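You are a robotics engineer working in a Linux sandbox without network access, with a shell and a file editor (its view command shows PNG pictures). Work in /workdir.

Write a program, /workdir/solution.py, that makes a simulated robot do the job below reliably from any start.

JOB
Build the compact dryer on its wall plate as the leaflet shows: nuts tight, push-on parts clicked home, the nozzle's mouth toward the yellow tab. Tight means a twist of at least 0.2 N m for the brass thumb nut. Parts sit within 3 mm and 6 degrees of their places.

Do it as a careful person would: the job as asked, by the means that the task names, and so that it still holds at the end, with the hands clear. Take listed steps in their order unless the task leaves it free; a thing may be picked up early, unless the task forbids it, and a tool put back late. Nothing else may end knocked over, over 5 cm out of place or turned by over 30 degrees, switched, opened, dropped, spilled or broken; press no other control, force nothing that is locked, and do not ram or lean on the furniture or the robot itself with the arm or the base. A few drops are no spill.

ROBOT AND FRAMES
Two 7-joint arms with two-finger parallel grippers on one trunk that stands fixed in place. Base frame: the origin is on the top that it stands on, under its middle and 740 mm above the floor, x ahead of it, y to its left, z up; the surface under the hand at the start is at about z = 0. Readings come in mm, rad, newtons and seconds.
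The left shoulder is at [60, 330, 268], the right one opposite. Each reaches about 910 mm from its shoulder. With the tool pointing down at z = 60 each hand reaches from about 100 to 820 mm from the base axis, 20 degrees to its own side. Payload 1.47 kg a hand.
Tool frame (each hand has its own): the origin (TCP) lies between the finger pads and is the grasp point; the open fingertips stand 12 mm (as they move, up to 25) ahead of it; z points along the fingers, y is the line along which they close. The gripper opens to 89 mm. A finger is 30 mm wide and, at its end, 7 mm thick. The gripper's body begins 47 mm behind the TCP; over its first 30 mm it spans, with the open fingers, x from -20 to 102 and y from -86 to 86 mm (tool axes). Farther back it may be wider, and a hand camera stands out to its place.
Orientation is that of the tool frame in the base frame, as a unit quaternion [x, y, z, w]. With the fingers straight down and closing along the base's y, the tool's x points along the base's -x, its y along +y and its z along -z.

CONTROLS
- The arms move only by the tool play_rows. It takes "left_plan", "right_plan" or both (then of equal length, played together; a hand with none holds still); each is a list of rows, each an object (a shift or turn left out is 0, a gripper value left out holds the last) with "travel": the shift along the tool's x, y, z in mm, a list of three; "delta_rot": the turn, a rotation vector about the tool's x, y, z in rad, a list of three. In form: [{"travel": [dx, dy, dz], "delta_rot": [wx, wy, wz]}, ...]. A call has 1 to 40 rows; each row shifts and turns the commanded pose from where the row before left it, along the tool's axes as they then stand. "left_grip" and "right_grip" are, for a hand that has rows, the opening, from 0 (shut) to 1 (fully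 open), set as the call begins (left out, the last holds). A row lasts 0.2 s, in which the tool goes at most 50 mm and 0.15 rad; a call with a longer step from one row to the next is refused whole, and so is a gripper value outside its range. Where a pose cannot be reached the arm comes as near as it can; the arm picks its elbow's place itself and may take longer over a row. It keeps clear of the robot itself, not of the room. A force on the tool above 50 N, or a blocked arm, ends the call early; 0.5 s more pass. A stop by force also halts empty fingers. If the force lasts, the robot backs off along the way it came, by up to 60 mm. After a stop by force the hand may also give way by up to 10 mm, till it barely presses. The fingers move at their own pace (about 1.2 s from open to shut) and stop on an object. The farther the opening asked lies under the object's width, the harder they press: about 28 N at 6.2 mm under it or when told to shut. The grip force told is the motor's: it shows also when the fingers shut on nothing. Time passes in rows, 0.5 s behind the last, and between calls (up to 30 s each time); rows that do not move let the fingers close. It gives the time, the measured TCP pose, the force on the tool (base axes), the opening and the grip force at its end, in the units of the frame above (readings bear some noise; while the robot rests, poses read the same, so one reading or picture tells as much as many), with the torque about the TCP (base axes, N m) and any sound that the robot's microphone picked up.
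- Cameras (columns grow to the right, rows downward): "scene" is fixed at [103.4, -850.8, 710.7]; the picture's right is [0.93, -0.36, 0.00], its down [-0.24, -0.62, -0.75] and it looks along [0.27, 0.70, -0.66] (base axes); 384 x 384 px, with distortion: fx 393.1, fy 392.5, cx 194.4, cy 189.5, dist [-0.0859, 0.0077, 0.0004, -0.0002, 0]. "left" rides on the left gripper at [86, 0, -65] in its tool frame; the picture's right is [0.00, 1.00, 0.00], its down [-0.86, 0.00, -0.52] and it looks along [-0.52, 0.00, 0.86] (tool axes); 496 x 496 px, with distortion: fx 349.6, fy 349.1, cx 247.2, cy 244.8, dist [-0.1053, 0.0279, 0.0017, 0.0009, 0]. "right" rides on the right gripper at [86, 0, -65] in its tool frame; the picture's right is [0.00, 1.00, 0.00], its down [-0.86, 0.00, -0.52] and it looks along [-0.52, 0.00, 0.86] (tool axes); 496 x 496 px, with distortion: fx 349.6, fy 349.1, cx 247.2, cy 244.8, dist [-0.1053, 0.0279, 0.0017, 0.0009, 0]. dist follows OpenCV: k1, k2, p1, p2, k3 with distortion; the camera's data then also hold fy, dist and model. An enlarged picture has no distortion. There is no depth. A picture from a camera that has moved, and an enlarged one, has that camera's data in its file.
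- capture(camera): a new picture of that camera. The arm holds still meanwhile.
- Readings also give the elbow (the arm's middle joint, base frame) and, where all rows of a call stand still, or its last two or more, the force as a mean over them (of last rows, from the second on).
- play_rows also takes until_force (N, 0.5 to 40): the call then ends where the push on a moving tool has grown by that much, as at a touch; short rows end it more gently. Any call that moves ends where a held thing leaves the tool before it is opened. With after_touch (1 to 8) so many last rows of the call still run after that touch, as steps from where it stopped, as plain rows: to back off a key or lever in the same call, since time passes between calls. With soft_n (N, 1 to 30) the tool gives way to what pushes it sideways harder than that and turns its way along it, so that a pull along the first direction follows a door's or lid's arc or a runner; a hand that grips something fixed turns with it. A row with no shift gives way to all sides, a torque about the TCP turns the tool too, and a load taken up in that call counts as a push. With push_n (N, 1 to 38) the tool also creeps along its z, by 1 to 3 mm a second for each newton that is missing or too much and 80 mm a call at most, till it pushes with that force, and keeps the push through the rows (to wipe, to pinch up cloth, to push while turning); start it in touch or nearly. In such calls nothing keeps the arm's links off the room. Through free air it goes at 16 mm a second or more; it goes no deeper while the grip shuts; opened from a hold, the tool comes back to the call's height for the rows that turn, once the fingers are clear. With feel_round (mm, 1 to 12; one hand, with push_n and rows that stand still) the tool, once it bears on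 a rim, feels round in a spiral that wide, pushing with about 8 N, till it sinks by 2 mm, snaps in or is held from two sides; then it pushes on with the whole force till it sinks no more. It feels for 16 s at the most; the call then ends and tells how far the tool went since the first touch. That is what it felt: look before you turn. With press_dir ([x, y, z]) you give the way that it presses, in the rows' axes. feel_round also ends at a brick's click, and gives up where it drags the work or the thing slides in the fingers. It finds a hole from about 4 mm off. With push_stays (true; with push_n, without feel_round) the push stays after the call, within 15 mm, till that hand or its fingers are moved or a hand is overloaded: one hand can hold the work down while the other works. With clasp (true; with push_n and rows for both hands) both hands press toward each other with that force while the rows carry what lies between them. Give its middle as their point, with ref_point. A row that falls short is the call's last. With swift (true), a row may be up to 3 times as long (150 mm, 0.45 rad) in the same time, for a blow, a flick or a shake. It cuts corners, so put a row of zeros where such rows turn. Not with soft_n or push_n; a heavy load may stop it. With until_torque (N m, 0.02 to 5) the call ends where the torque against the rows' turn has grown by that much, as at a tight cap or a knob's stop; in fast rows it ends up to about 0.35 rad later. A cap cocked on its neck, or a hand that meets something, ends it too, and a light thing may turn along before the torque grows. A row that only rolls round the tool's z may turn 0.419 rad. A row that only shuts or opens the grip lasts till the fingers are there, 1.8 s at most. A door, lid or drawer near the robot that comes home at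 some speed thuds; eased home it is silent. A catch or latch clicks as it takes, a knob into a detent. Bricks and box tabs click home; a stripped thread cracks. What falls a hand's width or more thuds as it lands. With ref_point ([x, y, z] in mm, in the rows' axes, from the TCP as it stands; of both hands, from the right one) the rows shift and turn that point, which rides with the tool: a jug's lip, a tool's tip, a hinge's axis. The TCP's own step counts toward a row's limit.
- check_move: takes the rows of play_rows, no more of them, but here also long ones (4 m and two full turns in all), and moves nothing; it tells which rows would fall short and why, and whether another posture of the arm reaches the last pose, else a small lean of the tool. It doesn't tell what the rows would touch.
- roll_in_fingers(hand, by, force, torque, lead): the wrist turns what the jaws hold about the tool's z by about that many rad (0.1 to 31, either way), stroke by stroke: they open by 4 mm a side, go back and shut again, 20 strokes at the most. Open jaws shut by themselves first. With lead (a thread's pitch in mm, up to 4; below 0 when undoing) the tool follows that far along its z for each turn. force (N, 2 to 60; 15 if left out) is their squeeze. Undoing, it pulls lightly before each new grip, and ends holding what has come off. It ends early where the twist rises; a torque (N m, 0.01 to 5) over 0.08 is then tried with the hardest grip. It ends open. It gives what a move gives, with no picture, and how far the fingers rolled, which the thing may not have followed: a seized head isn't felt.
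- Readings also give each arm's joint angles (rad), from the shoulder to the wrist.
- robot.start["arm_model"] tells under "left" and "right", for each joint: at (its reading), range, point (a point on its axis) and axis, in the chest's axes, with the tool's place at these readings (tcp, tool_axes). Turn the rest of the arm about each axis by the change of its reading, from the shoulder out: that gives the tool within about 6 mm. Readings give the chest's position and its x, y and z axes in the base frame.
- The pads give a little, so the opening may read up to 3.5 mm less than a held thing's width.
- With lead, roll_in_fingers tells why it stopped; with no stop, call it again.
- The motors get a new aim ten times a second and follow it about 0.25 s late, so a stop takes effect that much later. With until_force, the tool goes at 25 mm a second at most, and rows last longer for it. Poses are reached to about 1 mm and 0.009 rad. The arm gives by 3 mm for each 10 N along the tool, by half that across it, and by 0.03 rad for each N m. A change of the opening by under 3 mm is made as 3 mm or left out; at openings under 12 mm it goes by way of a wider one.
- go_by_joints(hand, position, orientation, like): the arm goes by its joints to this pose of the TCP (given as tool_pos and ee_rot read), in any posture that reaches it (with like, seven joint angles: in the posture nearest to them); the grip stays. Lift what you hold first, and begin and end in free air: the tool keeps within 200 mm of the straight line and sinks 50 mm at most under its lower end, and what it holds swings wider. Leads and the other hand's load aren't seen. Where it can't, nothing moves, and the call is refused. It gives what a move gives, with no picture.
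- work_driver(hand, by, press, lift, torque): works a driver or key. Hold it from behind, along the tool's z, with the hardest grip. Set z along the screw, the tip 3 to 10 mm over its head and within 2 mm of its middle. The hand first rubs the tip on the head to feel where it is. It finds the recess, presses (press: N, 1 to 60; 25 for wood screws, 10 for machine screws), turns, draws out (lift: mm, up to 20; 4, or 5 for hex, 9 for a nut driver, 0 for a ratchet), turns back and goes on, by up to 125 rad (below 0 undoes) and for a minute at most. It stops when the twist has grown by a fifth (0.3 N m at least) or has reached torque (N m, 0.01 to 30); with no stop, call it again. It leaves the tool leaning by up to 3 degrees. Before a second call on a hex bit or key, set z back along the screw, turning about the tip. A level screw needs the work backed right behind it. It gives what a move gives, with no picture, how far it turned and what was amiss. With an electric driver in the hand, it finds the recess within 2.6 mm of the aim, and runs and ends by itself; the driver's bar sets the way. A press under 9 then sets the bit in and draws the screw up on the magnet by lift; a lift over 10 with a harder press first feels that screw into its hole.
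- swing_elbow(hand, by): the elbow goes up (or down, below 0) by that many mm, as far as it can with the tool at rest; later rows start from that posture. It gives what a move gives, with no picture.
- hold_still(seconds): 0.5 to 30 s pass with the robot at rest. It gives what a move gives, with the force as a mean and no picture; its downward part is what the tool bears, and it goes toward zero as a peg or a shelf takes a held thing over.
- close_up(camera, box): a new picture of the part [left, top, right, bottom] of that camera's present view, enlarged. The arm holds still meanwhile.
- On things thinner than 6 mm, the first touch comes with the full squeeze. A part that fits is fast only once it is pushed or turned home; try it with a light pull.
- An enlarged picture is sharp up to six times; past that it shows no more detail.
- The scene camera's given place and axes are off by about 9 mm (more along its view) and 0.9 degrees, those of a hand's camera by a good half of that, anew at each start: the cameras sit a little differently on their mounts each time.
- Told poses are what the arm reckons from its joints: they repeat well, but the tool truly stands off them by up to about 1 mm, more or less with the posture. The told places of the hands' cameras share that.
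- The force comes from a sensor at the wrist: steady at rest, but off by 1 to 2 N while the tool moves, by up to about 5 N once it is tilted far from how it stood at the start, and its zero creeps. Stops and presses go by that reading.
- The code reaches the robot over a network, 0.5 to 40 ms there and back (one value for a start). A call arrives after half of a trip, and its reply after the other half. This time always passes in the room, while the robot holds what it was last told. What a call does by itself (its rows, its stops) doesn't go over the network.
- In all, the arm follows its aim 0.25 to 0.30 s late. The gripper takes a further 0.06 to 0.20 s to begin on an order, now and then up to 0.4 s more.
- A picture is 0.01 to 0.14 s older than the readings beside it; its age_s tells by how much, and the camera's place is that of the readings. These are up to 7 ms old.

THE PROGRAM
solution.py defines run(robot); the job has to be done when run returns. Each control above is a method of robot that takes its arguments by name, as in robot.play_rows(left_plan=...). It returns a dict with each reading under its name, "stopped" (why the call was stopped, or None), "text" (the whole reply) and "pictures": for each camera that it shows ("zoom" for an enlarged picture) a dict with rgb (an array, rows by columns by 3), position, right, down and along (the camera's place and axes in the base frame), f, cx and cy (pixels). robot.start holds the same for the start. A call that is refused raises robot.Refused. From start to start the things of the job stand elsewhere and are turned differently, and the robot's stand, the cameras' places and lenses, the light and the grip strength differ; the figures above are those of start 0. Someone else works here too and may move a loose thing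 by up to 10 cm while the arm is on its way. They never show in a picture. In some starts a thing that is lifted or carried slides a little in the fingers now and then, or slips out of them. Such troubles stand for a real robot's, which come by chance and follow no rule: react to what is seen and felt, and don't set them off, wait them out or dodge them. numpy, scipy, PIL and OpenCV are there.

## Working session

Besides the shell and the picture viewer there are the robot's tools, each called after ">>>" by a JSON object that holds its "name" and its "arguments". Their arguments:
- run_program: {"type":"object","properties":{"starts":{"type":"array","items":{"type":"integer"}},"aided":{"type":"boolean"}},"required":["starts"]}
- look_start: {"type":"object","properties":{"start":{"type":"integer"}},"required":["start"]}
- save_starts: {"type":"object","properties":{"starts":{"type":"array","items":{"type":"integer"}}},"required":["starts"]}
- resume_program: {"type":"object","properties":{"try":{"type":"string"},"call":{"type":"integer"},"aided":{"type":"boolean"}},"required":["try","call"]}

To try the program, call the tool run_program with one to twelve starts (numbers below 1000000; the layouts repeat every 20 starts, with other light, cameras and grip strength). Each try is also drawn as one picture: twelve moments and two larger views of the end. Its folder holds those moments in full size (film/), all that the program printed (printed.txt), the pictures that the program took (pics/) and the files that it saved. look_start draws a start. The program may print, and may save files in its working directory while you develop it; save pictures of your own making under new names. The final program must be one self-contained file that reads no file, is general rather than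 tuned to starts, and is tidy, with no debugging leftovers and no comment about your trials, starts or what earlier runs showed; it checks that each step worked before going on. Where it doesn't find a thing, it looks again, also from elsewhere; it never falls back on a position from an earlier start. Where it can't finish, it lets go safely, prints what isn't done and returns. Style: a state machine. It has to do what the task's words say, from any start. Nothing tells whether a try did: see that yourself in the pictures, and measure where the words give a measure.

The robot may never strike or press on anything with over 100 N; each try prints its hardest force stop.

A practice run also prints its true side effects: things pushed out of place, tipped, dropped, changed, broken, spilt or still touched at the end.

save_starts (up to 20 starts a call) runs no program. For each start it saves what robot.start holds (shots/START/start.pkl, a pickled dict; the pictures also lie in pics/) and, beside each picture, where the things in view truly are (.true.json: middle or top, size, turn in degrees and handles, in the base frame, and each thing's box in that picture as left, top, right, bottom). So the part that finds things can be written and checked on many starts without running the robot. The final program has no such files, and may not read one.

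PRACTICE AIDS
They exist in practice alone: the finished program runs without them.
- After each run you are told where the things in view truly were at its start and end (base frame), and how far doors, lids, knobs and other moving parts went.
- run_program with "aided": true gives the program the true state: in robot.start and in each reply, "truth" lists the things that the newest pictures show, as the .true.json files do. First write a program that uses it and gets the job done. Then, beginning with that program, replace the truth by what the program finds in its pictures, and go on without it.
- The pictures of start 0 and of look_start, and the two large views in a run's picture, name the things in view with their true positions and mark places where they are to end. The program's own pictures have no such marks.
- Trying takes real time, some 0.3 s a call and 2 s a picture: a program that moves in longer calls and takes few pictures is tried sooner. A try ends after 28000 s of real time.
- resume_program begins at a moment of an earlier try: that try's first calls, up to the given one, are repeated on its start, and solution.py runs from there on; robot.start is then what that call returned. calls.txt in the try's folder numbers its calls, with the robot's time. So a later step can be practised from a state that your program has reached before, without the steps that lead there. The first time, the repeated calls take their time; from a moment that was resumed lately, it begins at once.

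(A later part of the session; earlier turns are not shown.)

```bash
cd /workdir && cat src/e_arm.py
```

```text
# ---------------------------------------------------------------------------
# The arms, and the room that they move in
# ---------------------------------------------------------------------------

DOWN = frame(axes=np.diag([-1.0, 1.0, -1.0]))
CAMERA = frame((86.4, 0, -64.3), np.array([[0, 1, 0], [-0.856, 0, -0.517], [-0.517, 0, 0.856]]).T)
CAMERA_LEAN = 31.1
FULL_OPENING = 89.0
OPEN_TABLE = 340.0  # the x, midway between the trunk and the leaflet, toward which routes swerve
LOW_LEVELS = (62, 35, 95, 130)
ALL_LEVELS = (*LOW_LEVELS, 170, 220, 280, 350)
BALL = np.vstack([[(0, 0, -1)], circle(0.71, -0.71, count=8), circle(1, 0, count=10)])


class Setback(Exception):
    """A step did not go as planned."""


@functools.lru_cache(maxsize=None)
def gripper(width):
    """The gripper's shape, and the skin of the whole hand, at an opening of so many whole mm."""
    shape = gripper_shape(width)
    return shape, np.vstack([skin(shape, 7.0), skin(wrist_shape(), 7.0)])


class Room:
    """How high things stand over each spot of the table, for keeping clear of them."""

    CORNER, SIZE = np.array([-150, -950]), (1000, 1900)

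    def __init__(self, things):
        self.blocks = sorted((place(pose, solid.corners) for shape, pose in things for solid in shape.solids),
                             key=lambda corners: corners[:, 2].max())
        self.maps = {}

    def heights(self, margin):
        if margin not in self.maps:
            heights = np.full(self.SIZE, 1.0, np.float32)
            for corners in self.blocks:
                outline = cv2.convexHull((corners[:, :2] - self.CORNER)[:, ::-1].round().astype(np.int32))
                top = float(corners[:, 2].max() + min(margin, 0.6 * margin + 1))
                cv2.fillConvexPoly(heights, outline, top)
                cv2.polylines(heights, [outline], True, top, max(1, 2 * margin))
            self.maps[margin] = heights
        return self.maps[margin]

    def clear(self, points, margin):
        cells = (points[:, :2] - self.CORNER).round().astype(int).clip(0, np.array(self.SIZE) - 1)
        return bool(np.all(points[:, 2] >= self.heights(margin)[cells[:, 0], cells[:, 1]]))

    def clearance(self, points):
        """The widest of a few margins that all the points keep, or 0."""
        widest = 0
        for margin in (2, 4, 7, 12, 20):
            if not self.clear(points, margin):
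                break
            widest = margin
        return widest


class Chain:
    """An arm's joints: where they put the tool, and which angles reach a pose."""

    # How far (rad) each joint stays from its limits; nearer to them, the robot would swing its elbow down.
    SPARE = np.array([0.2, 0.2, 0.2, 0.06, 0.4, 0.3, 0.4])

    def __init__(self, model, chest):
        self.zero, self.limits = np.array(model["at"]), np.array(model["range"])
        self.points, self.axes = np.array(model["point"]) + chest, unit(np.array(model["axis"]))
        self.tool = frame(np.array(model["tcp"]) + chest, Rotation.from_matrix(np.array(model["tool_axes"]).T).as_matrix())
        self.base = self.points[0, :2]
        self.sense = np.sign(self.axes[0, 2])
        self.aside = self.compose([50 * np.sign(self.base[1]), 430, 430, 0, 0, 0])

    def forward(self, joints):
        """The tool's pose, and each joint's place and axis."""
        motion, points, axes = np.eye(4), [], []
        for point, axis, angle in zip(self.points, self.axes, joints - self.zero):
            points.append(place(motion, point))
            axes.append(motion[:3, :3] @ axis)
            rotation = spin(axis * angle)
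            motion = motion @ frame(point - rotation @ point, rotation)
        return motion @ self.tool, np.array(points), np.array(axes)

    def inverse(self, pose, joints, rounds=12):
        """Joint angles near the given ones, the elbow drawn upward, that reach the pose; None if there are none."""
        joints = np.array(joints, float)
        for _ in range(rounds):
            tool, points, axes = self.forward(joints)
            error = np.r_[(pose - tool)[:3, 3] / 300, cv2.Rodrigues(pose[:3, :3] @ tool[:3, :3].T)[0][:, 0]]
            if np.abs(error).max() < 0.003:
                inside = np.all((joints > self.limits[:, 0] + self.SPARE) & (joints < self.limits[:, 1] - self.SPARE))
                return joints if inside else None
            slopes = np.vstack([np.cross(axes, tool[:3, 3] - points).T / 300, axes.T])
            slopes[:, 2] = 0
            step = slopes.T @ np.linalg.solve(slopes @ slopes.T + 1e-4 * np.eye(6), error)
            step[2] = -0.5 * joints[2]
            joints += step * min(1, 0.5 / np.abs(step).max())
        return None

    def posture(self, pose):
        """The usual elbow-up joint angles for a pose, or None."""
        bearing, _, _, roll = self.describe(pose)[:4]
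        guess = np.radians([self.sense * bearing, 0, 0, 110, 0, 60, -self.sense * roll])
        return self.inverse(pose, guess, 30)

    def describe(self, pose):
        """A pose as bearing, reach and height from the arm's base, the wrist's roll, and the tool's lean."""
        out = pose[:2, 3] - self.base
        bearing = heading(out)
        axes = (turn(Z, -bearing) @ pose)[:3, :3]
        lean = unit(np.cross(-Z, axes[:, 2])) * np.arccos(np.clip(-axes[2, 2], -1, 1))
        return np.array([bearing, np.linalg.norm(out), pose[2, 3], heading(spin(-lean) @ axes[:, 0]), *lean[:2]])

    def compose(self, terms):
        bearing, reach, height, roll = terms[:4]
        axes = spin([*terms[4:], 0]) @ (turn(Z, roll + 180) @ DOWN)[:3, :3]
        return shift(*self.base) @ turn(Z, bearing) @ frame((reach, 0, height), axes)

    def links(self, joints):
        """Points on the underside of the forearm and the wrist."""
        points = self.forward(joints)[1]
        centres = np.linspace(points[3], points[4], 7)
        return (centres[:, None] + 62 * BALL).reshape(-1, 3)


def rows_through(start, poses):
    rows = []
    for pose in poses:
        step = invert(start) @ pose
        rows.append({"travel": step[:3, 3].tolist(), "delta_rot": rotvec_of(step).tolist()})
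        start = pose
    return rows


def straight(start, goal, stride=30.0):
    distance, angle = gap(start, goal)
    count = int(max(distance / stride, angle / 7)) + 1
    return [between(start, goal, (index + 1) / count) for index in range(count)]


class Arm:
    """One arm with its gripper and camera."""

    def __init__(self, robot, side):
        self.robot, self.side = robot, side
        self.chain = Chain(robot.start["arm_model"][side], np.array(robot.start["chest position"]))
        self.mount, self.wood, self.parked = np.eye(4), None, False
        self.lens = View(robot.start["pictures"][side])
        self.heard_snap = False
        self.read(robot.start)

    def read(self, reply):
        side = self.side
        self.pose = frame(reply[f"{side}_tool_pos"], Rotation.from_quat(reply[f"{side}_ee_rot"]).as_matrix())
        self.joints = np.array(reply[f"{side}_joint angles"])
        self.force = np.array(reply[f"{side}_wrist_force"])
        self.width, self.elbow = reply[f"{side}_gripper_width"], np.array(reply[f"{side}_elbow"])
        self.stopped, self.text = reply["stopped"] or "", reply["text"]
        self.heard_snap |= "snap" in str(reply.get("heard"))
        self.aim = self.pose

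    def call(self, control, **arguments):
        try:
            self.read(getattr(self.robot, control)(**arguments))
        except self.robot.Refused as refusal:
            raise Setback(f"{control} was refused: {refusal}") from refusal

    def play(self, rows, width=None, **options):
        if width is not None:
            options[f"{self.side}_grip"] = float(np.clip(width / FULL_OPENING, 0, 1))
        for first in range(0, len(rows), 40):
            self.call("play_rows", **{f"{self.side}_plan": rows[first:first + 40]}, **options)
            if self.stopped:
                break

    def follow(self, poses, **options):
        """Go through the poses in free air; anything that stops the arm is a setback.

        Rows count from the commanded pose, which isn't told: aim is a running estimate of it.
        """
        goal = poses[-1]
        for _ in range(2):
            self.play(rows_through(self.aim, poses), **options)
            miss = gap(self.pose, goal)[0]
            if self.stopped or miss > 20:
                break
            if miss < 2:
                log("  miss", (self.pose - goal)[:3, 3], np.degrees(rotvec_of(self.pose @ invert(goal))))  #DEV
                self.aim = between(goal, self.pose, 0.25)
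                return
            poses = straight(self.pose, goal)
        if self.stopped or miss > 5:
            raise Setback(f"the {self.side} arm did not get there: {self.stopped or 'it fell short'}")

    def move(self, goal, stride=30.0, **options):
        self.follow(straight(self.aim, goal, stride), **options)

    def feel(self, way, force, stride=4.0):
        """Shift by way (base axes) until something pushes back with that force; tells whether it did."""
        start, way = self.aim, np.asarray(way, float)
        self.play(rows_through(start, straight(start, shift(*way) @ start, stride)), until_force=force)
        share = (self.pose - start)[:3, 3] @ way / (way @ way) if self.stopped else 1
        self.aim = shift(*share * way) @ start
        return bool(self.stopped)

    def wiggle(self, radius, push):
        """Go once round a small level circle while pushing along the tool, and end where the work lets it rest."""
        middle = self.aim
        ring = [shift(*point) @ middle for point in circle(radius, 0, count=6 + int(5 * radius))]
        self.play(rows_through(middle, [middle, *ring, ring[0], middle, middle]), push_n=push)
        self.aim = shift(z=(self.pose - middle)[2, 3]) @ middle

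    def grip(self, width):
        aim = self.aim
        self.play([{}, {}], width)
        self.aim = aim

    def can_follow(self, legs):
        """The robot's own word on whether it gets through these lists of poses and keeps clear of itself."""
        shares = (1 - np.cos(np.linspace(0, np.pi, 19))) / 2
        poses = [leg[index] for leg in legs for index in np.unique(np.round(shares * (len(leg) - 1)).astype(int))]
        try:
            return "short" not in self.robot.check_move(**{f"{self.side}_plan": rows_through(self.pose, poses)})["text"]
        except self.robot.Refused:
            return False

    def arc(self, start, goal):
        """Poses from start to goal round the arm's base, the wrist rolling the way that its joint allows."""
        first, last = self.chain.describe(start), self.chain.describe(goal)
        distance = abs(np.radians(last[0] - first[0])) * max(first[1], last[1]) + np.linalg.norm((last - first)[1:3])
        angle = abs(last[0] - first[0] + last[3] - first[3]) + np.degrees(np.linalg.norm((last - first)[4:]))
        count = int(max(distance / 35, angle / 7)) + 1
        while True:
            poses = [self.chain.compose(terms) for terms in np.linspace(first, last, count + 1)]
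            if all(gap(a, b)[1] < 8 for a, b in zip(poses, poses[1:])):
                return poses[1:]
            count += 1 + count // 5

    def hull(self, width=None, load=()):
        """Points all over the gripper at this opening, and over its load, in the tool's frame."""
        return np.vstack([gripper(int(round(self.width if width is None else width)))[1], np.reshape(load, (-1, 3))])

    def route(self, start, goal, room, hull, levels=ALL_LEVELS):
        """A low way to the goal on which the hull keeps clear of the room: up, across and down. Else None."""
        ends = [min(12, room.clearance(place(pose, hull))) for pose in (start, goal)]
        if not ends[1]:
            return None
        for level, detour in itertools.product(levels, (0, 60, 130)):
            above = [shift(z=max(0, level - place(pose, hull)[:, 2].min())) @ pose for pose in (start, goal)]
            inward = [shift(x=np.clip(OPEN_TABLE - pose[0, 3], -detour, detour)) @ pose for pose in above]
            legs = [(straight(start, above[0]), ends[0]), (straight(above[0], inward[0]), max(2, ends[0])),
                    (self.arc(*inward), 12 if gap(*inward)[0] > 40 else min(12, max(2, min(ends)))),
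                    (straight(inward[1], above[1]) + straight(above[1], goal), ends[1])]
            if all(not margin or room.clear(place(between(a, b, share), hull), margin)
                   for poses, margin in legs for a, b in zip(poses[:1] + poses, poses) for share in (0.5, 1)):
                poses = [pose for leg, _ in legs for pose in leg]
                if self.reaches(poses, room):
                    return [b for a, b in zip([start] + poses, poses) if max(gap(a, b)) > 0.05] or [goal]
        return None

    def reaches(self, poses, room):
        joints = self.chain.posture(poses[0])
        for pose in poses:
            joints = None if joints is None else self.chain.inverse(pose, joints)
            if joints is None or not room.clear(self.chain.links(joints), 12):
                return False
        return True

    def raise_elbow(self):
        """Swing the elbow back up if it has drifted to the side."""
        joints = self.chain.posture(self.pose)
        if joints is not None:
            sag = self.chain.forward(joints)[1][3, 2] - self.elbow[2]
            if sag > 60:
                self.call("swing_elbow", hand=self.side, by=float(sag))

    def travel(self, poses, then=()):
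        """Follow a route if the arm can, and if it can go on through the legs then; tells whether it went."""
        if poses is None or not self.can_follow([poses, *then]):
            return False
        self.parked = False
        for leg in np.array_split(poses, len(poses) // 15 + 1):
            self.follow(list(leg))
            self.raise_elbow()
        return True

    def unwind(self, pose):
        """Go to a pose high in free air by the joints, into the usual posture."""
        self.call("go_by_joints", hand=self.side, position=pose[:3, 3].tolist(),
                  orientation=Rotation.from_matrix(pose[:3, :3]).as_quat().tolist(),
                  like=self.chain.posture(pose).tolist())

    def look(self, points=None, blockers=()):
        """A picture, enlarged to hold the given points if there are any."""
        if points is None:
            picture = self.robot.capture(camera=self.side)["pictures"][self.side]
        else:
            self.lens.pose = self.pose @ CAMERA @ self.mount
            pixels = self.lens.project(points)
            pixels = self.lens.centre + 0.97 * (pixels - self.lens.centre)
            side = float(np.clip(np.ptp(pixels, axis=0).max(), 84, self.lens.size.min() - 1))
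            corner = ((pixels.min(0) + pixels.max(0) - side) / 2).clip(0, self.lens.size - 1 - side)
            box = [int(value) for value in (*corner, *(corner + side))]
            picture = self.robot.close_up(camera=self.side, box=box)["pictures"]["zoom"]
        return View(picture, self.mount, [(gripper(int(round(self.width)))[0], self.pose), *blockers], self.wood)


def viewpoint(target, distance, slant, facing):
    """The tool's pose from which its camera looks at the target, slant off the vertical, toward that heading."""
    axes = turn(Z, facing) @ turn(Y, CAMERA_LEAN - slant) @ DOWN
    return shift(*(np.asarray(target) - (axes @ CAMERA @ shift(z=distance))[:3, 3])) @ axes
```

```bash
cd /workdir && cat src/f_parts.py src/g_plan.py
```

```text
# ---------------------------------------------------------------------------
# The parts in the leaflet's order, and the ways of holding them
# ---------------------------------------------------------------------------

ROUND = 15
FINGER_HALF_WIDTH = 15.0
# Headings along which the fingers may close, the part's width there, and the height and x of the fingertips' middle.
Hold = collections.namedtuple("Hold", "ways width height x", defaults=[0])


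class Thing:
    """Something on the table, with its pose as last seen (None while that is unknown)."""

    def __init__(self, name, shape):
        self.name, self.shape = name, shape
        self.pose, self.last_seen = None, None
        corners = shape.corners()
        self.centre, self.size = (corners.min(0) + corners.max(0)) / 2, np.ptp(corners, axis=0).max()

    def middle(self):
        return place(self.pose, self.centre)


class Assembly(Thing):
    """The wall plate with all that is fitted on it."""

    def take_in(self, part):
        if part.hides_plate:
            board, self.shape = self.shape.solids[:2], Shape()
            self.shape.solids = board
        self.shape.include(part.shape, part.seat)


class Part(Thing):
    """A part of the dryer.

    looks:  its colours (the first one tells it apart), and the width of the widest disc that fits in its outline
    period: the turn about its own axis after which it looks the same
    holds:  how the fingers may hold it for putting it in its place
    seat:   what it goes on, its place on that, and how far above that place it first meets anything
    click:  for a push-on part, the height of the face that takes the push
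    thread: for a nut, how far it has to run down its stud
    """

    def __init__(self, name, shape, looks, period, holds, seat, click=None, thread=0.0, tumbles=True):
        super().__init__(name, shape)
        (self.colours, self.girth), self.period = looks, period
        self.holds = [Hold(*hold) for hold in holds]
        base, spot, self.entry = seat
        self.seat = shift(*spot) if base is None else base.seat @ shift(*spot)
        self.skin, self.fine_skin = skin(shape, 6.0), skin(shape, 2.5)
        tilts = [(np.eye(4), period)]
        if tumbles:
            tilts += [(turn(X, 90), 360), (turn(Y, 90), 360)][:1 if period == ROUND else 2] + [(turn(X, 180), period)]
        self.rests = [(self.resting(tilt), 5 if turns == ROUND else turns) for tilt, turns in tilts]
        self.click, self.thread = click, thread
        self.hides_plate = self.girth > 150
        self.fitted, self.fast = False, False

    def resting(self, tilt):
        corners = place(tilt, self.shape.corners())
        return shift(*-(corners.min(0) + corners.max(0))[:2] / 2, -corners[:, 2].min()) @ tilt

    def nearest_rest(self, pose):
        """The usual way of resting on the table that is nearest to this pose."""
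        up = pose[2, :3]
        side = unit(up * (1, 1, 0))
        ups = [Z, -Z, side] if self.period == ROUND else [Z, -Z, X, -X, Y, -Y] if len(self.rests) > 1 else [Z]
        axes = tipping(pose[:3, :3] @ max(ups, key=lambda other: other @ up), Z) @ frame(axes=pose[:3, :3])
        rest = self.resting(axes)
        return shift(*place(pose - rest, self.centre) * (1, 1, 0)) @ rest

    def at_rest(self, pose):
        distance, angle = gap(pose, self.nearest_rest(pose))
        return distance < 3 and angle < 4

    def nearest_alike(self, pose, other):
        """Of the poses in which the part looks as it does in the first, the one nearest to the other."""
        if self.period == ROUND:
            return pose @ turn(Z, heading((invert(pose) @ other)[:3, 0]))
        return min((pose @ turn(Z, yaw) for yaw in range(0, 360, self.period)), key=lambda alike: gap(alike, other)[1])

    def squared_up(self, seen, planned):
        """Its pose in the tool's frame once the pads have shut on it, from that pose as seen before and as planned."""
        slack = [Y, planned[:3, 2]] if self.period == 360 else [Y]
        turned = sum(axis * (axis @ rotvec_of(seen @ invert(planned))) for axis in slack)
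        pinch = place(invert(planned), 15 * Z)
        held = frame(axes=spin(turned)) @ planned
        return shift(*place(seen, pinch) * (1, 0, 1) - place(held, pinch)) @ held

    def top_grips(self):
        """The tool's poses in the part's frame for putting it in its place, each with the width between the pads."""
        return [(shift(x, 0, height + fingertip(width)) @ turn(Z, way + side) @ DOWN, width)
                for ways, width, height, x in self.holds for way in ways for side in (0, 180)]

    def pinches(self, up):
        """Lines along which the fingers can close on the part while up (in its axes) points up.

        Each comes with the directions in the part that may point up once it is put down.
        """
        level = X if self.period == 180 or abs(up[2]) > 0.999 else unit(np.cross(Z, up))
        for way in range(0, 360, 90 if self.period == 180 else 15):
            across = spin(Z * np.radians(way)) @ level
            yield across, [Z, np.cross(Z, across), np.cross(across, Z), -Z]
        if self.period < 360:
            for across in (Z, -Z):
                yield across, [X, Y, -X, -Y] if self.period == 180 else [np.cross(level, Z)]

    def grip(self, across, along, ups, aside, short):
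        """A grip across the part's middle and its width there, or None if the fingers would get no fair hold.

        It is as deep as the table allows with each of ups (in the part's axes) pointing up, or so much short of that.
        """
        axes = np.array([np.cross(across, along), across, along]).T
        tip = self.centre * Z + 10 * along + aside * axes[:, 0]
        for up in ups:
            lowest = tip @ up - FINGER_HALF_WIDTH * abs(axes[:, 0] @ up) - (self.skin @ up).min()
            tip = tip + max(0.0, 3.0 - lowest) * unit(up - (up @ across) * across)
        tip = tip - short * along
        x, y, z = ((self.fine_skin - tip) @ axes).T
        in_line = np.abs(x) < FINGER_HALF_WIDTH
        padded = y[in_line & (z < -2)]
        if len(padded) < 20 or np.ptp(padded) < np.ptp(y[in_line]) - 0.5 or abs(padded.min() + padded.max()) > 3:
            return None
        width = np.ptp(padded)
        return (frame(tip, axes) @ shift(z=-fingertip(width)), width) if width < FULL_OPENING - 10 and z.min() > -62 else None


def dryer_parts():
    """The parts in the order in which they are fitted."""
    along_x, along_y, every_way = (90,), (0,), range(0, 180, 15)
    fuse = Part("fuse carrier", fuse_shape(), (["red"], 26), 180,
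                [(along_x, 26, 15), (along_y, 14, 15)], (None, (-50, 62, PLATE_TOP), 12), click=32)
    terminal = Part("terminal block", terminal_shape(), (["green"], 28), 180,
                    [(along_x, 16, 13), (along_y, 32, 13)], (None, (-60, -60, PLATE_TOP), 10), click=28)
    timer = Part("timer", timer_shape(), (["blue"], 36), 180,
                 [(along_x, 36, 22), (along_y, 28, 22)], (None, (48, -68, PLATE_TOP), 12), click=42)
    motor = Part("motor", motor_shape(), (["pale", "dark", "brown"], 46), ROUND,
                 [(every_way, 46, 19.5)], (None, (36, 22, PLATE_TOP), 16))
    capacitor = Part("capacitor", capacitor_shape(), (["pale", "dark"], 27), ROUND,
                     [(every_way, 27, 30)], (None, (-12, -66, PLATE_TOP), 18))
    fan = Part("fan", fan_shape(), (["orange", "red", "brown"], 56), ROUND,
               [(every_way, 56, 4)], (motor, (0, 0, 38), 15), click=15.6)
    housing = Part("fan housing", housing_shape(), (["dark", "pale"], 68), 360,
                   [(every_way, 41, 48), ((45, 55, 65), 69, 22)], (None, (36, 22, POST_TOP - 42.4), 40), tumbles=False)
    nuts = [Part("thumb nut", nut_shape(), (["yellow"], 25), ROUND,
                 [(every_way, 24.8, 8)], (None, (*stud, POST_TOP + 3.5), 12), thread=6.2) for stud in STUDS]
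    heater = Part("heater", heater_shape(), (["brown", "pale", "dark"], 40), ROUND,
                  [(every_way, 40, 55)], (None, (-48, 0, PLATE_TOP), 14), click=78)
    air_filter = Part("air filter", filter_shape(), (["yellow"], 53), ROUND,
                      [(every_way, 53, 4)], (housing, (0, 0, 46), 15), click=18)
    cover = Part("cover", cover_shape(), (["pale"], 175), 360, [((80, 90, 100), 46, 99, COLLAR[0])],
                 (None, (0, 0, PLATE_TOP), 88), click=COVER_TOP, tumbles=False)
    button = Part("button cap", button_shape(), (["teal"], 28), ROUND,
                  [(every_way, 28, 10)], (cover, (*BEZEL, 98), 8), click=18.4)
    nozzle = Part("nozzle", nozzle_shape(), (["pale", "dark"], 46), 360,
                  [(range(-30, 31, 10), 54, 12), (along_x, 64.3, 12, -5.1)],
                  (cover, (*COLLAR, COVER_TOP), 16), click=42, tumbles=False)
    return [fuse, terminal, timer, motor, capacitor, fan, housing, *nuts, heater, air_filter, cover, button, nozzle]

# ---------------------------------------------------------------------------
# Choosing the next move for a part
# ---------------------------------------------------------------------------

HOVER = 65.0
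NEAR = 130.0
LEANS = (0, -20, 20, -35, 35, 55, 65)


class Transfer:
    """One arm takes a part with one grip, and puts it down at the goal: its seat, or a free spot of the table."""

    def __init__(self, arm, part, grip, width, opening, goal, final):
        self.arm, self.part, self.grip, self.width = arm, part, grip, width
        self.opening, self.goal, self.final = opening, goal, final
        self.origin, self.tries = part.pose, 0

    def carrying(self, start, held, room, levels=ALL_LEVELS):
        """The route on which the tool, from the start on, carries the part to just above the goal. Else None."""
        above = shift(z=self.part.entry + 10 if self.final else 15) @ self.goal @ invert(held)
        return self.arm.route(start, above, room, self.arm.hull(self.width, place(held, self.part.skin)), levels)

    def planned_route(self, pose, room, levels=ALL_LEVELS):
        """That route for the part picked up at this pose just as planned."""
        return self.carrying(pose @ self.grip, invert(self.grip), room, levels)


class Planner:
    """Lists the transfers that bring a part nearer to its seat, best first."""

    def __init__(self, arms, part, seat, room, free_spots):
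        self.arms, self.part, self.seat, self.room, self.free_spots = arms, part, seat, room, free_spots
        self.rated = {}

    def rate(self, arm, tool, opening):
        """How good a tool pose is for closing or opening the fingers at, or None if it won't do."""
        key = arm.side, round(opening), (tool.round(2) + 0.0).tobytes()
        if key not in self.rated:
            self.rated[key] = None
            _, reach, _, roll = arm.chain.describe(tool)[:4]
            wrist = place(tool, [(0, 0, -220), (0, 0, -220 - HOVER)])[:, :2]
            from_other_arm = np.linalg.norm(wrist - arm.chain.base * (1, -1), axis=1).min()
            if abs(roll) < 160 and reach < 800 and from_other_arm > 182:
                way = [tool @ shift(z=-back) for back in (0, 15, 35, HOVER)]
                clearance = self.room.clearance(np.vstack([place(pose, arm.hull(opening)) for pose in way]))
                if clearance and arm.reaches(way[::3], self.room):
                    strains = roll / 90, max(abs(reach - 420) - 130, 0) / 50, max(240 - from_other_arm, 0) / 20
                    self.rated[key] = min(clearance, 12) - np.square(strains).sum()
        return self.rated[key]

    def pick(self, arm, pose, grips):
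        """The first of the grips that the arm can take with the part at this pose: (rating, grip, width, opening)."""
        for place_in_line, (grip, width) in enumerate(grips):
            for spare in (26, 12, 7):
                opening = min(width + spare, FULL_OPENING)
                rating = self.rate(arm, pose @ grip, opening)
                if rating is not None:
                    return rating + spare / 10 - place_in_line, grip, width, opening
        return None

    def to_seat(self, pose):
        part, found = self.part, []
        seats = [self.seat @ turn(Z, yaw) for yaw in range(0, 360, part.period)]
        for arm in self.arms:
            for rating, grip, width, opening in filter(None, (self.pick(arm, pose, [one]) for one in part.top_grips())):
                ratings = [self.rate(arm, seat @ grip, width + 8) for seat in seats]
                ends = [(end, seat) for end, seat in zip(ratings, seats) if end is not None]
                if ends:
                    end, seat = max(ends, key=lambda entry: entry[0])
                    found.append((rating + end, Transfer(arm, part, grip, width, opening, seat, True)))
        return [transfer for _, transfer in sorted(found, key=lambda entry: -entry[0])]

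    def grips(self, pose, righting):
        """Ways to hold the part at this pose and put it down nearer to upright (if righting) or as it is.

        Each is a list of grips, the deepest first; the direction in the part that then points up; and its merit.
        """
        part, up, at_rest = self.part, pose[2, :3], self.part.at_rest(pose)
        if part.period == 360 and up[2] > 0.8:
            for (grip, width), lean in itertools.product(part.top_grips(), (0, -15, 15, -30, 30)):
                if not righting and (abs(lean) < 20 or width > 50):
                    yield [(shift(z=abs(lean) / 4) @ grip @ turn(Y, lean), width)], Z, -abs(lean) / 5
            return
        for across, new_ups in part.pinches(up):
            if abs(across @ up) > (0.05 if at_rest else 0.75):
                continue
            down = unit((up @ across) * across - up)
            for new_up, lean in itertools.product(new_ups, LEANS):
                along = spin(across * np.radians(lean)) @ down
                new_lean = np.degrees(np.arctan2(np.cross(along, new_up) @ across, -along @ new_up))
                wanted = new_up[2] > up[2] + 0.3 if righting else new_up @ up > (0.99 if at_rest else 0.6)
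                if wanted and -36 < new_lean < 66:
                    asides, shorts = ((0,), (0, 3.5)) if at_rest and righting else ((0, -9, 9), (0, 3.5, 7, 10, 13))
                    for aside in asides:
                        grips = (part.grip(across, along, [up, new_up], aside, short) for short in shorts)
                        yield filter(None, grips), new_up, 4 * (along @ up) ** 2 - abs(aside) / 3 + 3 * new_up[2]

    def to_table(self, pose, righting, spots):
        """Transfers to one of the spots that tip the part nearer to upright (if righting) or leave it as it is."""
        part = self.part
        picks = [(self.pick(arm, pose, grips), arm, up, merit)
                 for arm in self.arms for grips, up, merit in self.grips(pose, righting)]
        picks = sorted((entry for entry in picks if entry[0]), key=lambda entry: -entry[0][0] - entry[3])
        for (_, grip, width, opening), arm, up, _ in picks:
            rest = part.resting(tipping(up, Z))
            goals = []
            for spot in spots:
                roll = arm.chain.describe(shift(*spot) @ rest @ grip)[3]
                goals += [shift(*spot) @ turn(Z, yaw - roll) @ rest for yaw in (0, 40, -40, 90, -90)]
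            for goal in goals:
                if self.room.clear(place(goal, part.skin) + 2 * Z, 20) and (self.rate(arm, goal @ grip, width + 16) or 0) > 4:
                    yield Transfer(arm, part, grip, width, opening, goal, False)

    def leads_on(self, goal, levels):
        """Whether the part can be taken further from this pose."""
        spots = [goal[:3, 3] * (1, 1, 0), *self.free_spots[:3]]
        onward = self.to_seat(goal) if goal[2, 2] > 0.5 else self.to_table(goal, True, spots)
        return any(transfer.planned_route(goal, self.room, levels) for transfer in itertools.islice(onward, 5))

    def transfers(self):
        pose, here = self.part.pose, self.part.middle() * (1, 1, 0)
        if pose[2, 2] > 0.98:
            yield from self.to_seat(pose)
        elsewhere = sorted((spot for spot in self.free_spots if np.linalg.norm(spot - here) > 30),
                           key=lambda spot: np.linalg.norm(spot - here))
        for levels, righting in itertools.product((LOW_LEVELS, ALL_LEVELS), (True, False)):
            taken, may_stay = set(), righting or not self.part.at_rest(pose)
            for transfer in self.to_table(pose, righting, [here] * may_stay + elsewhere):
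                key = transfer.arm.side, transfer.grip.tobytes()
                if (key not in taken and transfer.planned_route(pose, self.room, levels)
                        and self.leads_on(transfer.goal, levels)):
                    taken.add(key)
                    yield transfer

    def clearings(self, place_to_free):
        """Transfers that only take the part away from a place."""
        spots = [spot for spot in self.free_spots if np.linalg.norm(spot - place_to_free) > NEAR + 30]
        return self.to_table(self.part.pose, False, spots)
```

```bash
cd /workdir && sed -n 1,330p src/h_job.py
```

```text
# ---------------------------------------------------------------------------
# What is known of the table, and how the hands look at it
# ---------------------------------------------------------------------------

SURVEY_HEIGHT = 520
SURVEY_SPOTS = [(340, 165), (340, -165), (340, 495), (340, -495), (200, 0), (500, 330), (500, -330), (480, 0),
                (220, 560), (220, -560), (480, 600), (480, -600), (230, 200), (230, -200)]
# How far the station reaches to each side of the plate, and how far from its target a hunt looks.
STATION_LEFT, STATION_RIGHT = 460, 550
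CLOSE_HUNT, WIDE_HUNT = 20, 125
# How far a fit may shift along, and turn about, each axis (mm and rad).
IN_HAND = np.array([3, 0.3, 0.15, 0.002, 0.01, 0.03])
SLIPPED = np.array([4, 0.3, 4, 0.01, 0.2, 0.1])
NEARBY = np.array([2, 2, 1, 0.001, 0.001, 0.02])
ASKEW = np.array([2, 2, 1.5, 0.04, 0.04, 0.04])
SEATED = np.array([0.7, 0.7, 2, 0.01, 0.01, 0.03])


class Workplace:
    """The two arms, of which one works while the other waits aside, and the things on the table."""

    def __init__(self, robot):
        self.arms = [Arm(robot, side) for side in ("left", "right")]
        self.body = Thing("robot", robot_shape([arm.chain.base for arm in self.arms]))
        self.body.pose = np.eye(4)
        self.plate, self.leaflet = Assembly("wall plate", plate_shape()), Thing("leaflet", leaflet_shape())
        self.parts = dryer_parts()
        self.bare = set()
        self.plate_seen_by = None

    def things(self, *ignored):
        return [(thing.shape, thing.pose) for thing in (self.body, self.plate, self.leaflet, *self.parts)
                if thing.pose is not None and thing not in ignored]

    def room(self, *ignored):
        return Room(self.things(*ignored))

    def missing(self):
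        return [part for part in self.parts if part.pose is None and not part.fitted]

    def free_spots(self, part):
        """Bare spots of the table within easy reach, those with the most room for the part first."""
        room, middle, rated = self.room(part), self.plate.pose[:3, 3], []
        distances = cv2.distanceTransform(np.uint8(room.heights(2) < 2), cv2.DIST_L2, 3)
        for cell in self.bare:
            spot = np.array([*cell, 0.0])
            reach = min(np.linalg.norm(spot[:2] - arm.chain.base) for arm in self.arms)
            if 170 < spot[0] < 480 and reach > 255 and np.linalg.norm(spot - middle) < 400:
                space = distances[tuple((spot[:2] - Room.CORNER).astype(int))]
                rated.append((min(space, 130) - 0.1 * np.linalg.norm(spot - middle), space, spot))
        spots = []
        for _, space, spot in sorted(rated, key=lambda entry: -entry[0]):
            if space > 50 and len(spots) < 10 and all(np.linalg.norm(spot - other) > 60 for other in spots):
                spots.append(spot)
        return spots

    def travel(self, arm, goal, room, then=()):
        """Bring an empty hand to the goal, the other one out of its way first. Tells whether that could be done."""
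        poses = arm.route(arm.aim, goal, room, arm.hull())
        if poses is None:
            return False
        if arm is not self.arm and not self.arm.parked:
            self.park()
        self.arm = arm
        return arm.travel(poses, then)

    def park(self):
        arm = self.arm
        if not self.travel(arm, arm.chain.aside, self.room()):
            arm.move(shift(z=max(0, 300 - arm.pose[2, 3])) @ arm.pose)
            arm.unwind(arm.chain.aside)
        elif abs(arm.joints[2]) > 1:
            arm.unwind(arm.chain.aside)
        arm.parked = True

    def visit(self, target, distance, slant, rolls=(0, 60, -60, 120, -120)):
        """Bring a hand's camera to look at the target. Tells whether that could be done."""
        target, room = np.asarray(target, float), self.room()
        effort = {arm: np.linalg.norm(target[:2] - arm.chain.base) - 120 * (arm is self.arm) for arm in self.arms}
        for arm, roll in itertools.product(sorted(self.arms, key=effort.get), rolls):
            facing = heading(target[:2] - arm.chain.base) + 180 + roll
            if self.travel(arm, viewpoint(target, distance, slant, facing), room):
                if arm.width < FULL_OPENING - 5:
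                    arm.grip(FULL_OPENING)
                return True
        return False

    def overview(self):
        """A wide picture from the working hand, and its colours."""
        view = self.arm.look()
        if view.wood is None:
            view.wood = self.arm.wood = wood_colour(view)
        return view, colour_map(view)

    def close_look(self, thing, pose, margin=10):
        corners = place(pose, thing.shape.corners())
        around = brick(*zip(corners.min(0) - margin, corners.max(0) + margin))
        return self.arm.look(around, self.things(thing))

    def note_bare_table(self, view, labels):
        cells = np.array([(x, y, 0) for x in range(100, 600, 20) for y in range(-800, 801, 20)])
        pixels = view.project(cells)
        cells, pixels = cells[view.contains(pixels)], pixels[view.contains(pixels)].astype(int)
        space = cv2.distanceTransform(np.uint8(labels == 0), cv2.DIST_L2, 3)[pixels[:, 1], pixels[:, 0]]
        self.bare.update((x, y) for x, y, _ in cells[space * view.eye[2] / view.focal > 35])

    def forget_moved_parts(self, view, labels):
        """Give up the places of the parts that should be in the picture, but where it shows bare table."""
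        for part in self.parts:
            if part.pose is not None and view.contains(view.project(part.middle()), 20):
                outline = silhouette(view, [(part.shape, part.pose)])
                if np.mean(labels[outline] == 0) > 0.8:
                    log("moved?", part.name)  #DEV
                    part.last_seen, part.pose = part.middle(), None

    def shows(self, part, view, pose, agreed):
        """Whether the picture bears out that the part is at this pose, its edges agreeing that well."""
        tinted = colour_agreement(view, coloured(colour_map(view), part.colours), part.shape, pose)
        log("shows", part.name, agreed, tinted, place(pose, part.centre), pose[2, 2])  #DEV
        show("rec", view, [(part.shape, pose)])  #DEV
        return agreed > 0.72 or agreed > 0.35 and tinted > 0.45 and agreed + tinted > 1.15

    def look_for_parts(self, strictly):
        """Take a wide picture, and try the missing parts, resting as usual, on each patch that nothing accounts for.

        Returns the patches that are left on this station's table, each as a part that it may be and its place.
        """
        view, labels = self.overview()
        self.note_bare_table(view, labels)
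        self.forget_moved_parts(view, labels)
        left = []
        for spot in spots(view, labels, self.things()):
            middle = view.on_level(spot.pixel, 0.4 * min(spot.girth, 140)) * (1, 1, 0)
            likely = [part for part in self.missing() if 0.5 < spot.girth / part.girth < 1.65
                      and spot.share(part.colours) > 0.6 and spot.share(part.colours[:1]) > 0.15]
            if likely and spot.stands_alone and np.linalg.norm(middle - self.plate.pose[:3, 3]) < 700:
                size = max(part.size for part in likely) * 0.7 + 10
                close = self.arm.look(middle + brick((-size, size), (-size, size), (0, 40)), self.things())
                fits = [(*locate(part.shape, [close], part.rests, middle)[::-1], part) for part in likely]
                for agreed, pose, part in best_first(fits):
                    if self.shows(part, close, pose, agreed) and (agreed > 0.72 or not strictly):
                        part.pose = pose
                        break
                else:
                    if middle[0] > 0 and -STATION_RIGHT < middle[1] - self.plate.pose[1, 3] < STATION_LEFT:
                        left += [(part, middle + 25 * Z, CLOSE_HUNT) for part in likely]
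        return left

    def hiding_places(self):
        """For each lost part, the places near where it was last seen at which other things might hide it."""
        middle = place(self.plate.pose, 25 * Z)
        for part in self.missing():
            if part.last_seen is not None:
                distance = np.linalg.norm((part.last_seen - middle)[:2])
                if distance < 280:
                    yield part, middle, WIDE_HUNT
                if distance > 120:
                    yield part, part.last_seen * (1, 1, 0) + 25 * Z, WIDE_HUNT

    def look_round(self, target, box, distance):
        """Pictures of the box from above and from the two sides from which the least of the target is hidden."""
        def hidden(roll):
            facing = heading(target[:2] - self.arm.chain.base) + 180 + roll
            eye = (viewpoint(target, distance, 24, facing) @ CAMERA)[:3, 3]
            points = target + 8 * BALL + 6 * Z
            return sum(shape.hides(place(invert(at), points), place(invert(at), eye)).sum() for shape, at in self.things())

        views, rolls = [], [0, 60, -60, 120, -120]
        for slant in (0, 24, 24):
            if self.visit(target, distance, slant, rolls):
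                views.append(self.arm.look(box, self.things()))
            taken = self.arm.chain.describe(self.arm.pose)[3] if slant else np.inf
            rolls = sorted((roll for roll in range(-135, 136, 15) if abs(roll - taken) > 70),
                           key=lambda roll: hidden(roll) + abs(abs(roll) - 75) / 30)
        return views

    def hunt(self, part, target, spread):
        """Look for a part that may lie any way within spread of the target; a wide hunt leads to a close one."""
        wide = spread > CLOSE_HUNT
        reach = spread + part.size / 2
        heights = np.arange(25, self.plate.shape.corners()[:, 2].max() + part.size / 2, 55) if wide else target[2:]
        middles = [np.r_[target[:2], height] for height in heights]
        box = brick(*zip(target[:2] - reach, target[:2] + reach), (heights[0] - 25, heights[-1] + 10))
        views = self.look_round(np.mean(middles, axis=0), box, 260 + spread)
        if len(views) < 2:
            return
        if wide and np.linalg.norm((target - self.plate.pose[:3, 3])[:2]) < 50 and not part.hides_plate:
            self.sight_plate(views)
        views = [view.searched_for(coloured(colour_map(view), part.colours), self.things()) for view in views]
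        keep_hunt(self, part, views, middles, spread)  #DEV
        pose, merit = locate_anyhow(part, views, middles, spread)
        log("hunted", part.name, merit, place(pose, part.centre), pose[:3, 2], part.at_rest(pose))  #DEV
        for view in views: show("hunt", view, [(part.shape, pose)])  #DEV
        if wide and merit > 0.4:
            self.hunt(part, place(pose, part.centre), CLOSE_HUNT)
        elif merit > 0.62:
            part.pose = fit(part.shape, views, part.nearest_rest(pose))[0] if part.at_rest(pose) else pose

    def sight_plate(self, views, in_front=()):
        """Find the plate again, with all that is fitted on it, in these pictures (the widest one first)."""
        plate = self.plate
        for view in views:
            view.blockers[1:] = [*in_front, *self.things(plate, self.body, self.leaflet)]
        plate.pose = shift(z=-plate.pose[2, 3]) @ plate.pose
        pose, agreed = track(plate.shape, views, plate.pose, 4, NEARBY)
        if agreed < 0.5:
            guesses = [plate.pose @ turn(Z, yaw) for yaw in range(-10, 11)]
            ranked = best_first(scan(plate.shape, views[0], guesses, 1.2, 25))
            fits = [track(plate.shape, views, guess, 4, 2 * NEARBY) for _, guess in ranked[:3]]
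            pose, agreed = max([(pose, agreed), *fits], key=lambda entry: entry[1])
        if agreed < 0.7:
            pose, agreed = settle(plate.shape, views, (pose, agreed), NEARBY)
        log("base", agreed, (pose - plate.pose)[:3, 3], heading(pose[:3, 0]), pose[:3, 3])  #DEV
        for view in views: show("base", view, [(plate.shape, pose)])  #DEV
        self.plate_seen_by = self.arm if agreed > 0.42 else None
        if self.plate_seen_by is None:
            raise Setback("the plate is not where it was")
        plate.pose = pose


# ---------------------------------------------------------------------------
# The job, as a state machine: each state is a method that returns the next state
# ---------------------------------------------------------------------------

PATIENCE = 24
# Roll from the arm's own heading, slant and distance.
CALIBRATION_VIEWS = [(0, 10, 400), (-60, 34, 290), (-130, 18, 270), (60, 36, 340), (130, 22, 280), (90, 20, 260),
                     (-90, 20, 300), (30, 30, 280)]
NUT_TORQUE, NUT_PITCH = 0.3, 1.0
# A push-on part that is this near to its place is in its socket, resting on the catch.
CATCH = 6.5


class Job(Workplace):
    def __init__(self, robot):
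        super().__init__(robot)
        self.part, self.transfer, self.held = None, None, None
        self.failed_picks, self.uncalibrated = [], list(self.arms)
        self.patience, self.trouble = PATIENCE, None

    def run(self):
        """Each pick and each setback costs patience, and each fitted part restores it."""
        state = self.start
        while state:
            log("STATE", state.__name__, self.part and self.part.name)  #DEV
            try:
                state = state()
            except Setback as setback:
                log("SETBACK", setback)  #DEV
                self.patience, self.trouble = self.patience - 2, setback
                state = self.recover if self.patience > -8 else self.report

    # -- getting to know the table

    def start(self):
        for arm in self.arms:
            arm.move(shift(z=max(0, 380 - arm.pose[2, 3])) @ arm.pose)
        for arm in reversed(self.arms):
            arm.unwind(arm.chain.aside)
            arm.parked = True
        return self.find_plate

    def find_plate(self):
        plate = self.plate
        for spot in ([] if plate.pose is None else [plate.pose[:2, 3]]) + SURVEY_SPOTS:
            if self.visit((*spot, 0), SURVEY_HEIGHT, 0):
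                view, labels = self.overview()
                for patch in spots(view, labels, self.things(plate)):
                    if 120 < patch.girth < 260:
                        pose, agreed = locate(plate.shape, [view], [(np.eye(4), 360)], view.on_level(patch.pixel, 0))
                        log("plate", agreed, pose[:3, 3])  #DEV
                        if agreed > 0.48 and view.contains(view.project(pose[:3, 3]), 60):
                            plate.pose, self.plate_seen_by = pose, self.arm
                            return self.find_leaflet if self.leaflet.pose is None else self.calibrate_cameras
        raise Setback("the plate was not found")

    def find_leaflet(self):
        """The leaflet stands behind the plate; it is the one thing tall enough to be in a hand's way."""
        leaflet = self.leaflet
        leaflet.pose = behind = self.plate.pose @ shift(x=180)
        for aside in (0, 120, -120):
            if self.visit(place(behind, (-130, aside, 0)), SURVEY_HEIGHT, 0):
                view = self.arm.look()
                guesses = [behind @ turn(Z, yaw) for yaw in range(-12, 13)]
                pose = max(scan(leaflet.shape, view, guesses, 3.0, 110), key=lambda entry: entry[0])[1]
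                pose = fit(leaflet.shape, [view], pose, reaches=(8, 5, 3))[0]
                agreed = Match(view, leaflet.shape, pose, 5).weights.mean()
                log("leaflet", agreed, place(pose, leaflet.centre), heading(pose[:3, 0]))  #DEV
                show("leaf", view, [(leaflet.shape, pose)])  #DEV
                if agreed > 0.6:
                    leaflet.pose = pose
                    break
        return self.calibrate_cameras

    def calibrate_cameras(self):
        """Find how each hand's camera sits on its mount, from a few views of the plate."""
        middle = place(self.plate.pose, (0, 0, 20))
        around = place(self.plate.pose, brick((-108, 108), (-108, 108), (0, 30)))
        for arm in sorted(self.uncalibrated, key=lambda arm: arm is not self.arm):
            views, room = [], self.room()
            for roll, slant, distance in CALIBRATION_VIEWS:
                facing = heading(middle[:2] - arm.chain.base) + 180 + roll
                if len(views) < 5 and self.travel(arm, viewpoint(middle, distance, slant, facing), room):
                    views.append(arm.look(around))
                    if arm.wood is None:
                        self.overview()
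            if len(views) < 3:
                raise Setback(f"the {arm.side} hand can't see the plate from enough sides")
            pose, mount = calibrate(self.plate.shape, views, self.plate.pose)
            log("calibrated", arm.side, [round(agreement(self.plate.shape, [view], pose), 2) for view in views], pose[:3, 3], heading(pose[:3, 0]), mount[:3, 3], np.degrees(rotvec_of(mount)))  #DEV
            if min(agreement(self.plate.shape, [view], pose) for view in views) < 0.4:
                self.plate_seen_by = None
                raise Setback("the views of the plate don't agree")
            self.plate.pose, arm.mount = pose, mount
            self.uncalibrated.remove(arm)
        return self.survey

    def survey(self):
        """Look over the table till every part is found: first where a lost one was last seen, then everywhere."""
        if self.plate_seen_by is None:
            return self.find_plate
        if self.uncalibrated:
            return self.calibrate_cameras
        last_seen = [part.last_seen[:2] for part in self.missing() if part.last_seen is not None]
        nearest_first = sorted(SURVEY_SPOTS[:4], key=lambda spot: -spot[1] * self.arm.chain.base[1])
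        slant, roll = (0, 0) if self.patience > PATIENCE - 8 else (15, 60 - 40 * (self.patience % 4))
        strictly, hunted = bool(last_seen) or self.patience < PATIENCE - 1, []
        for spot in last_seen + nearest_first + SURVEY_SPOTS[4:]:
```

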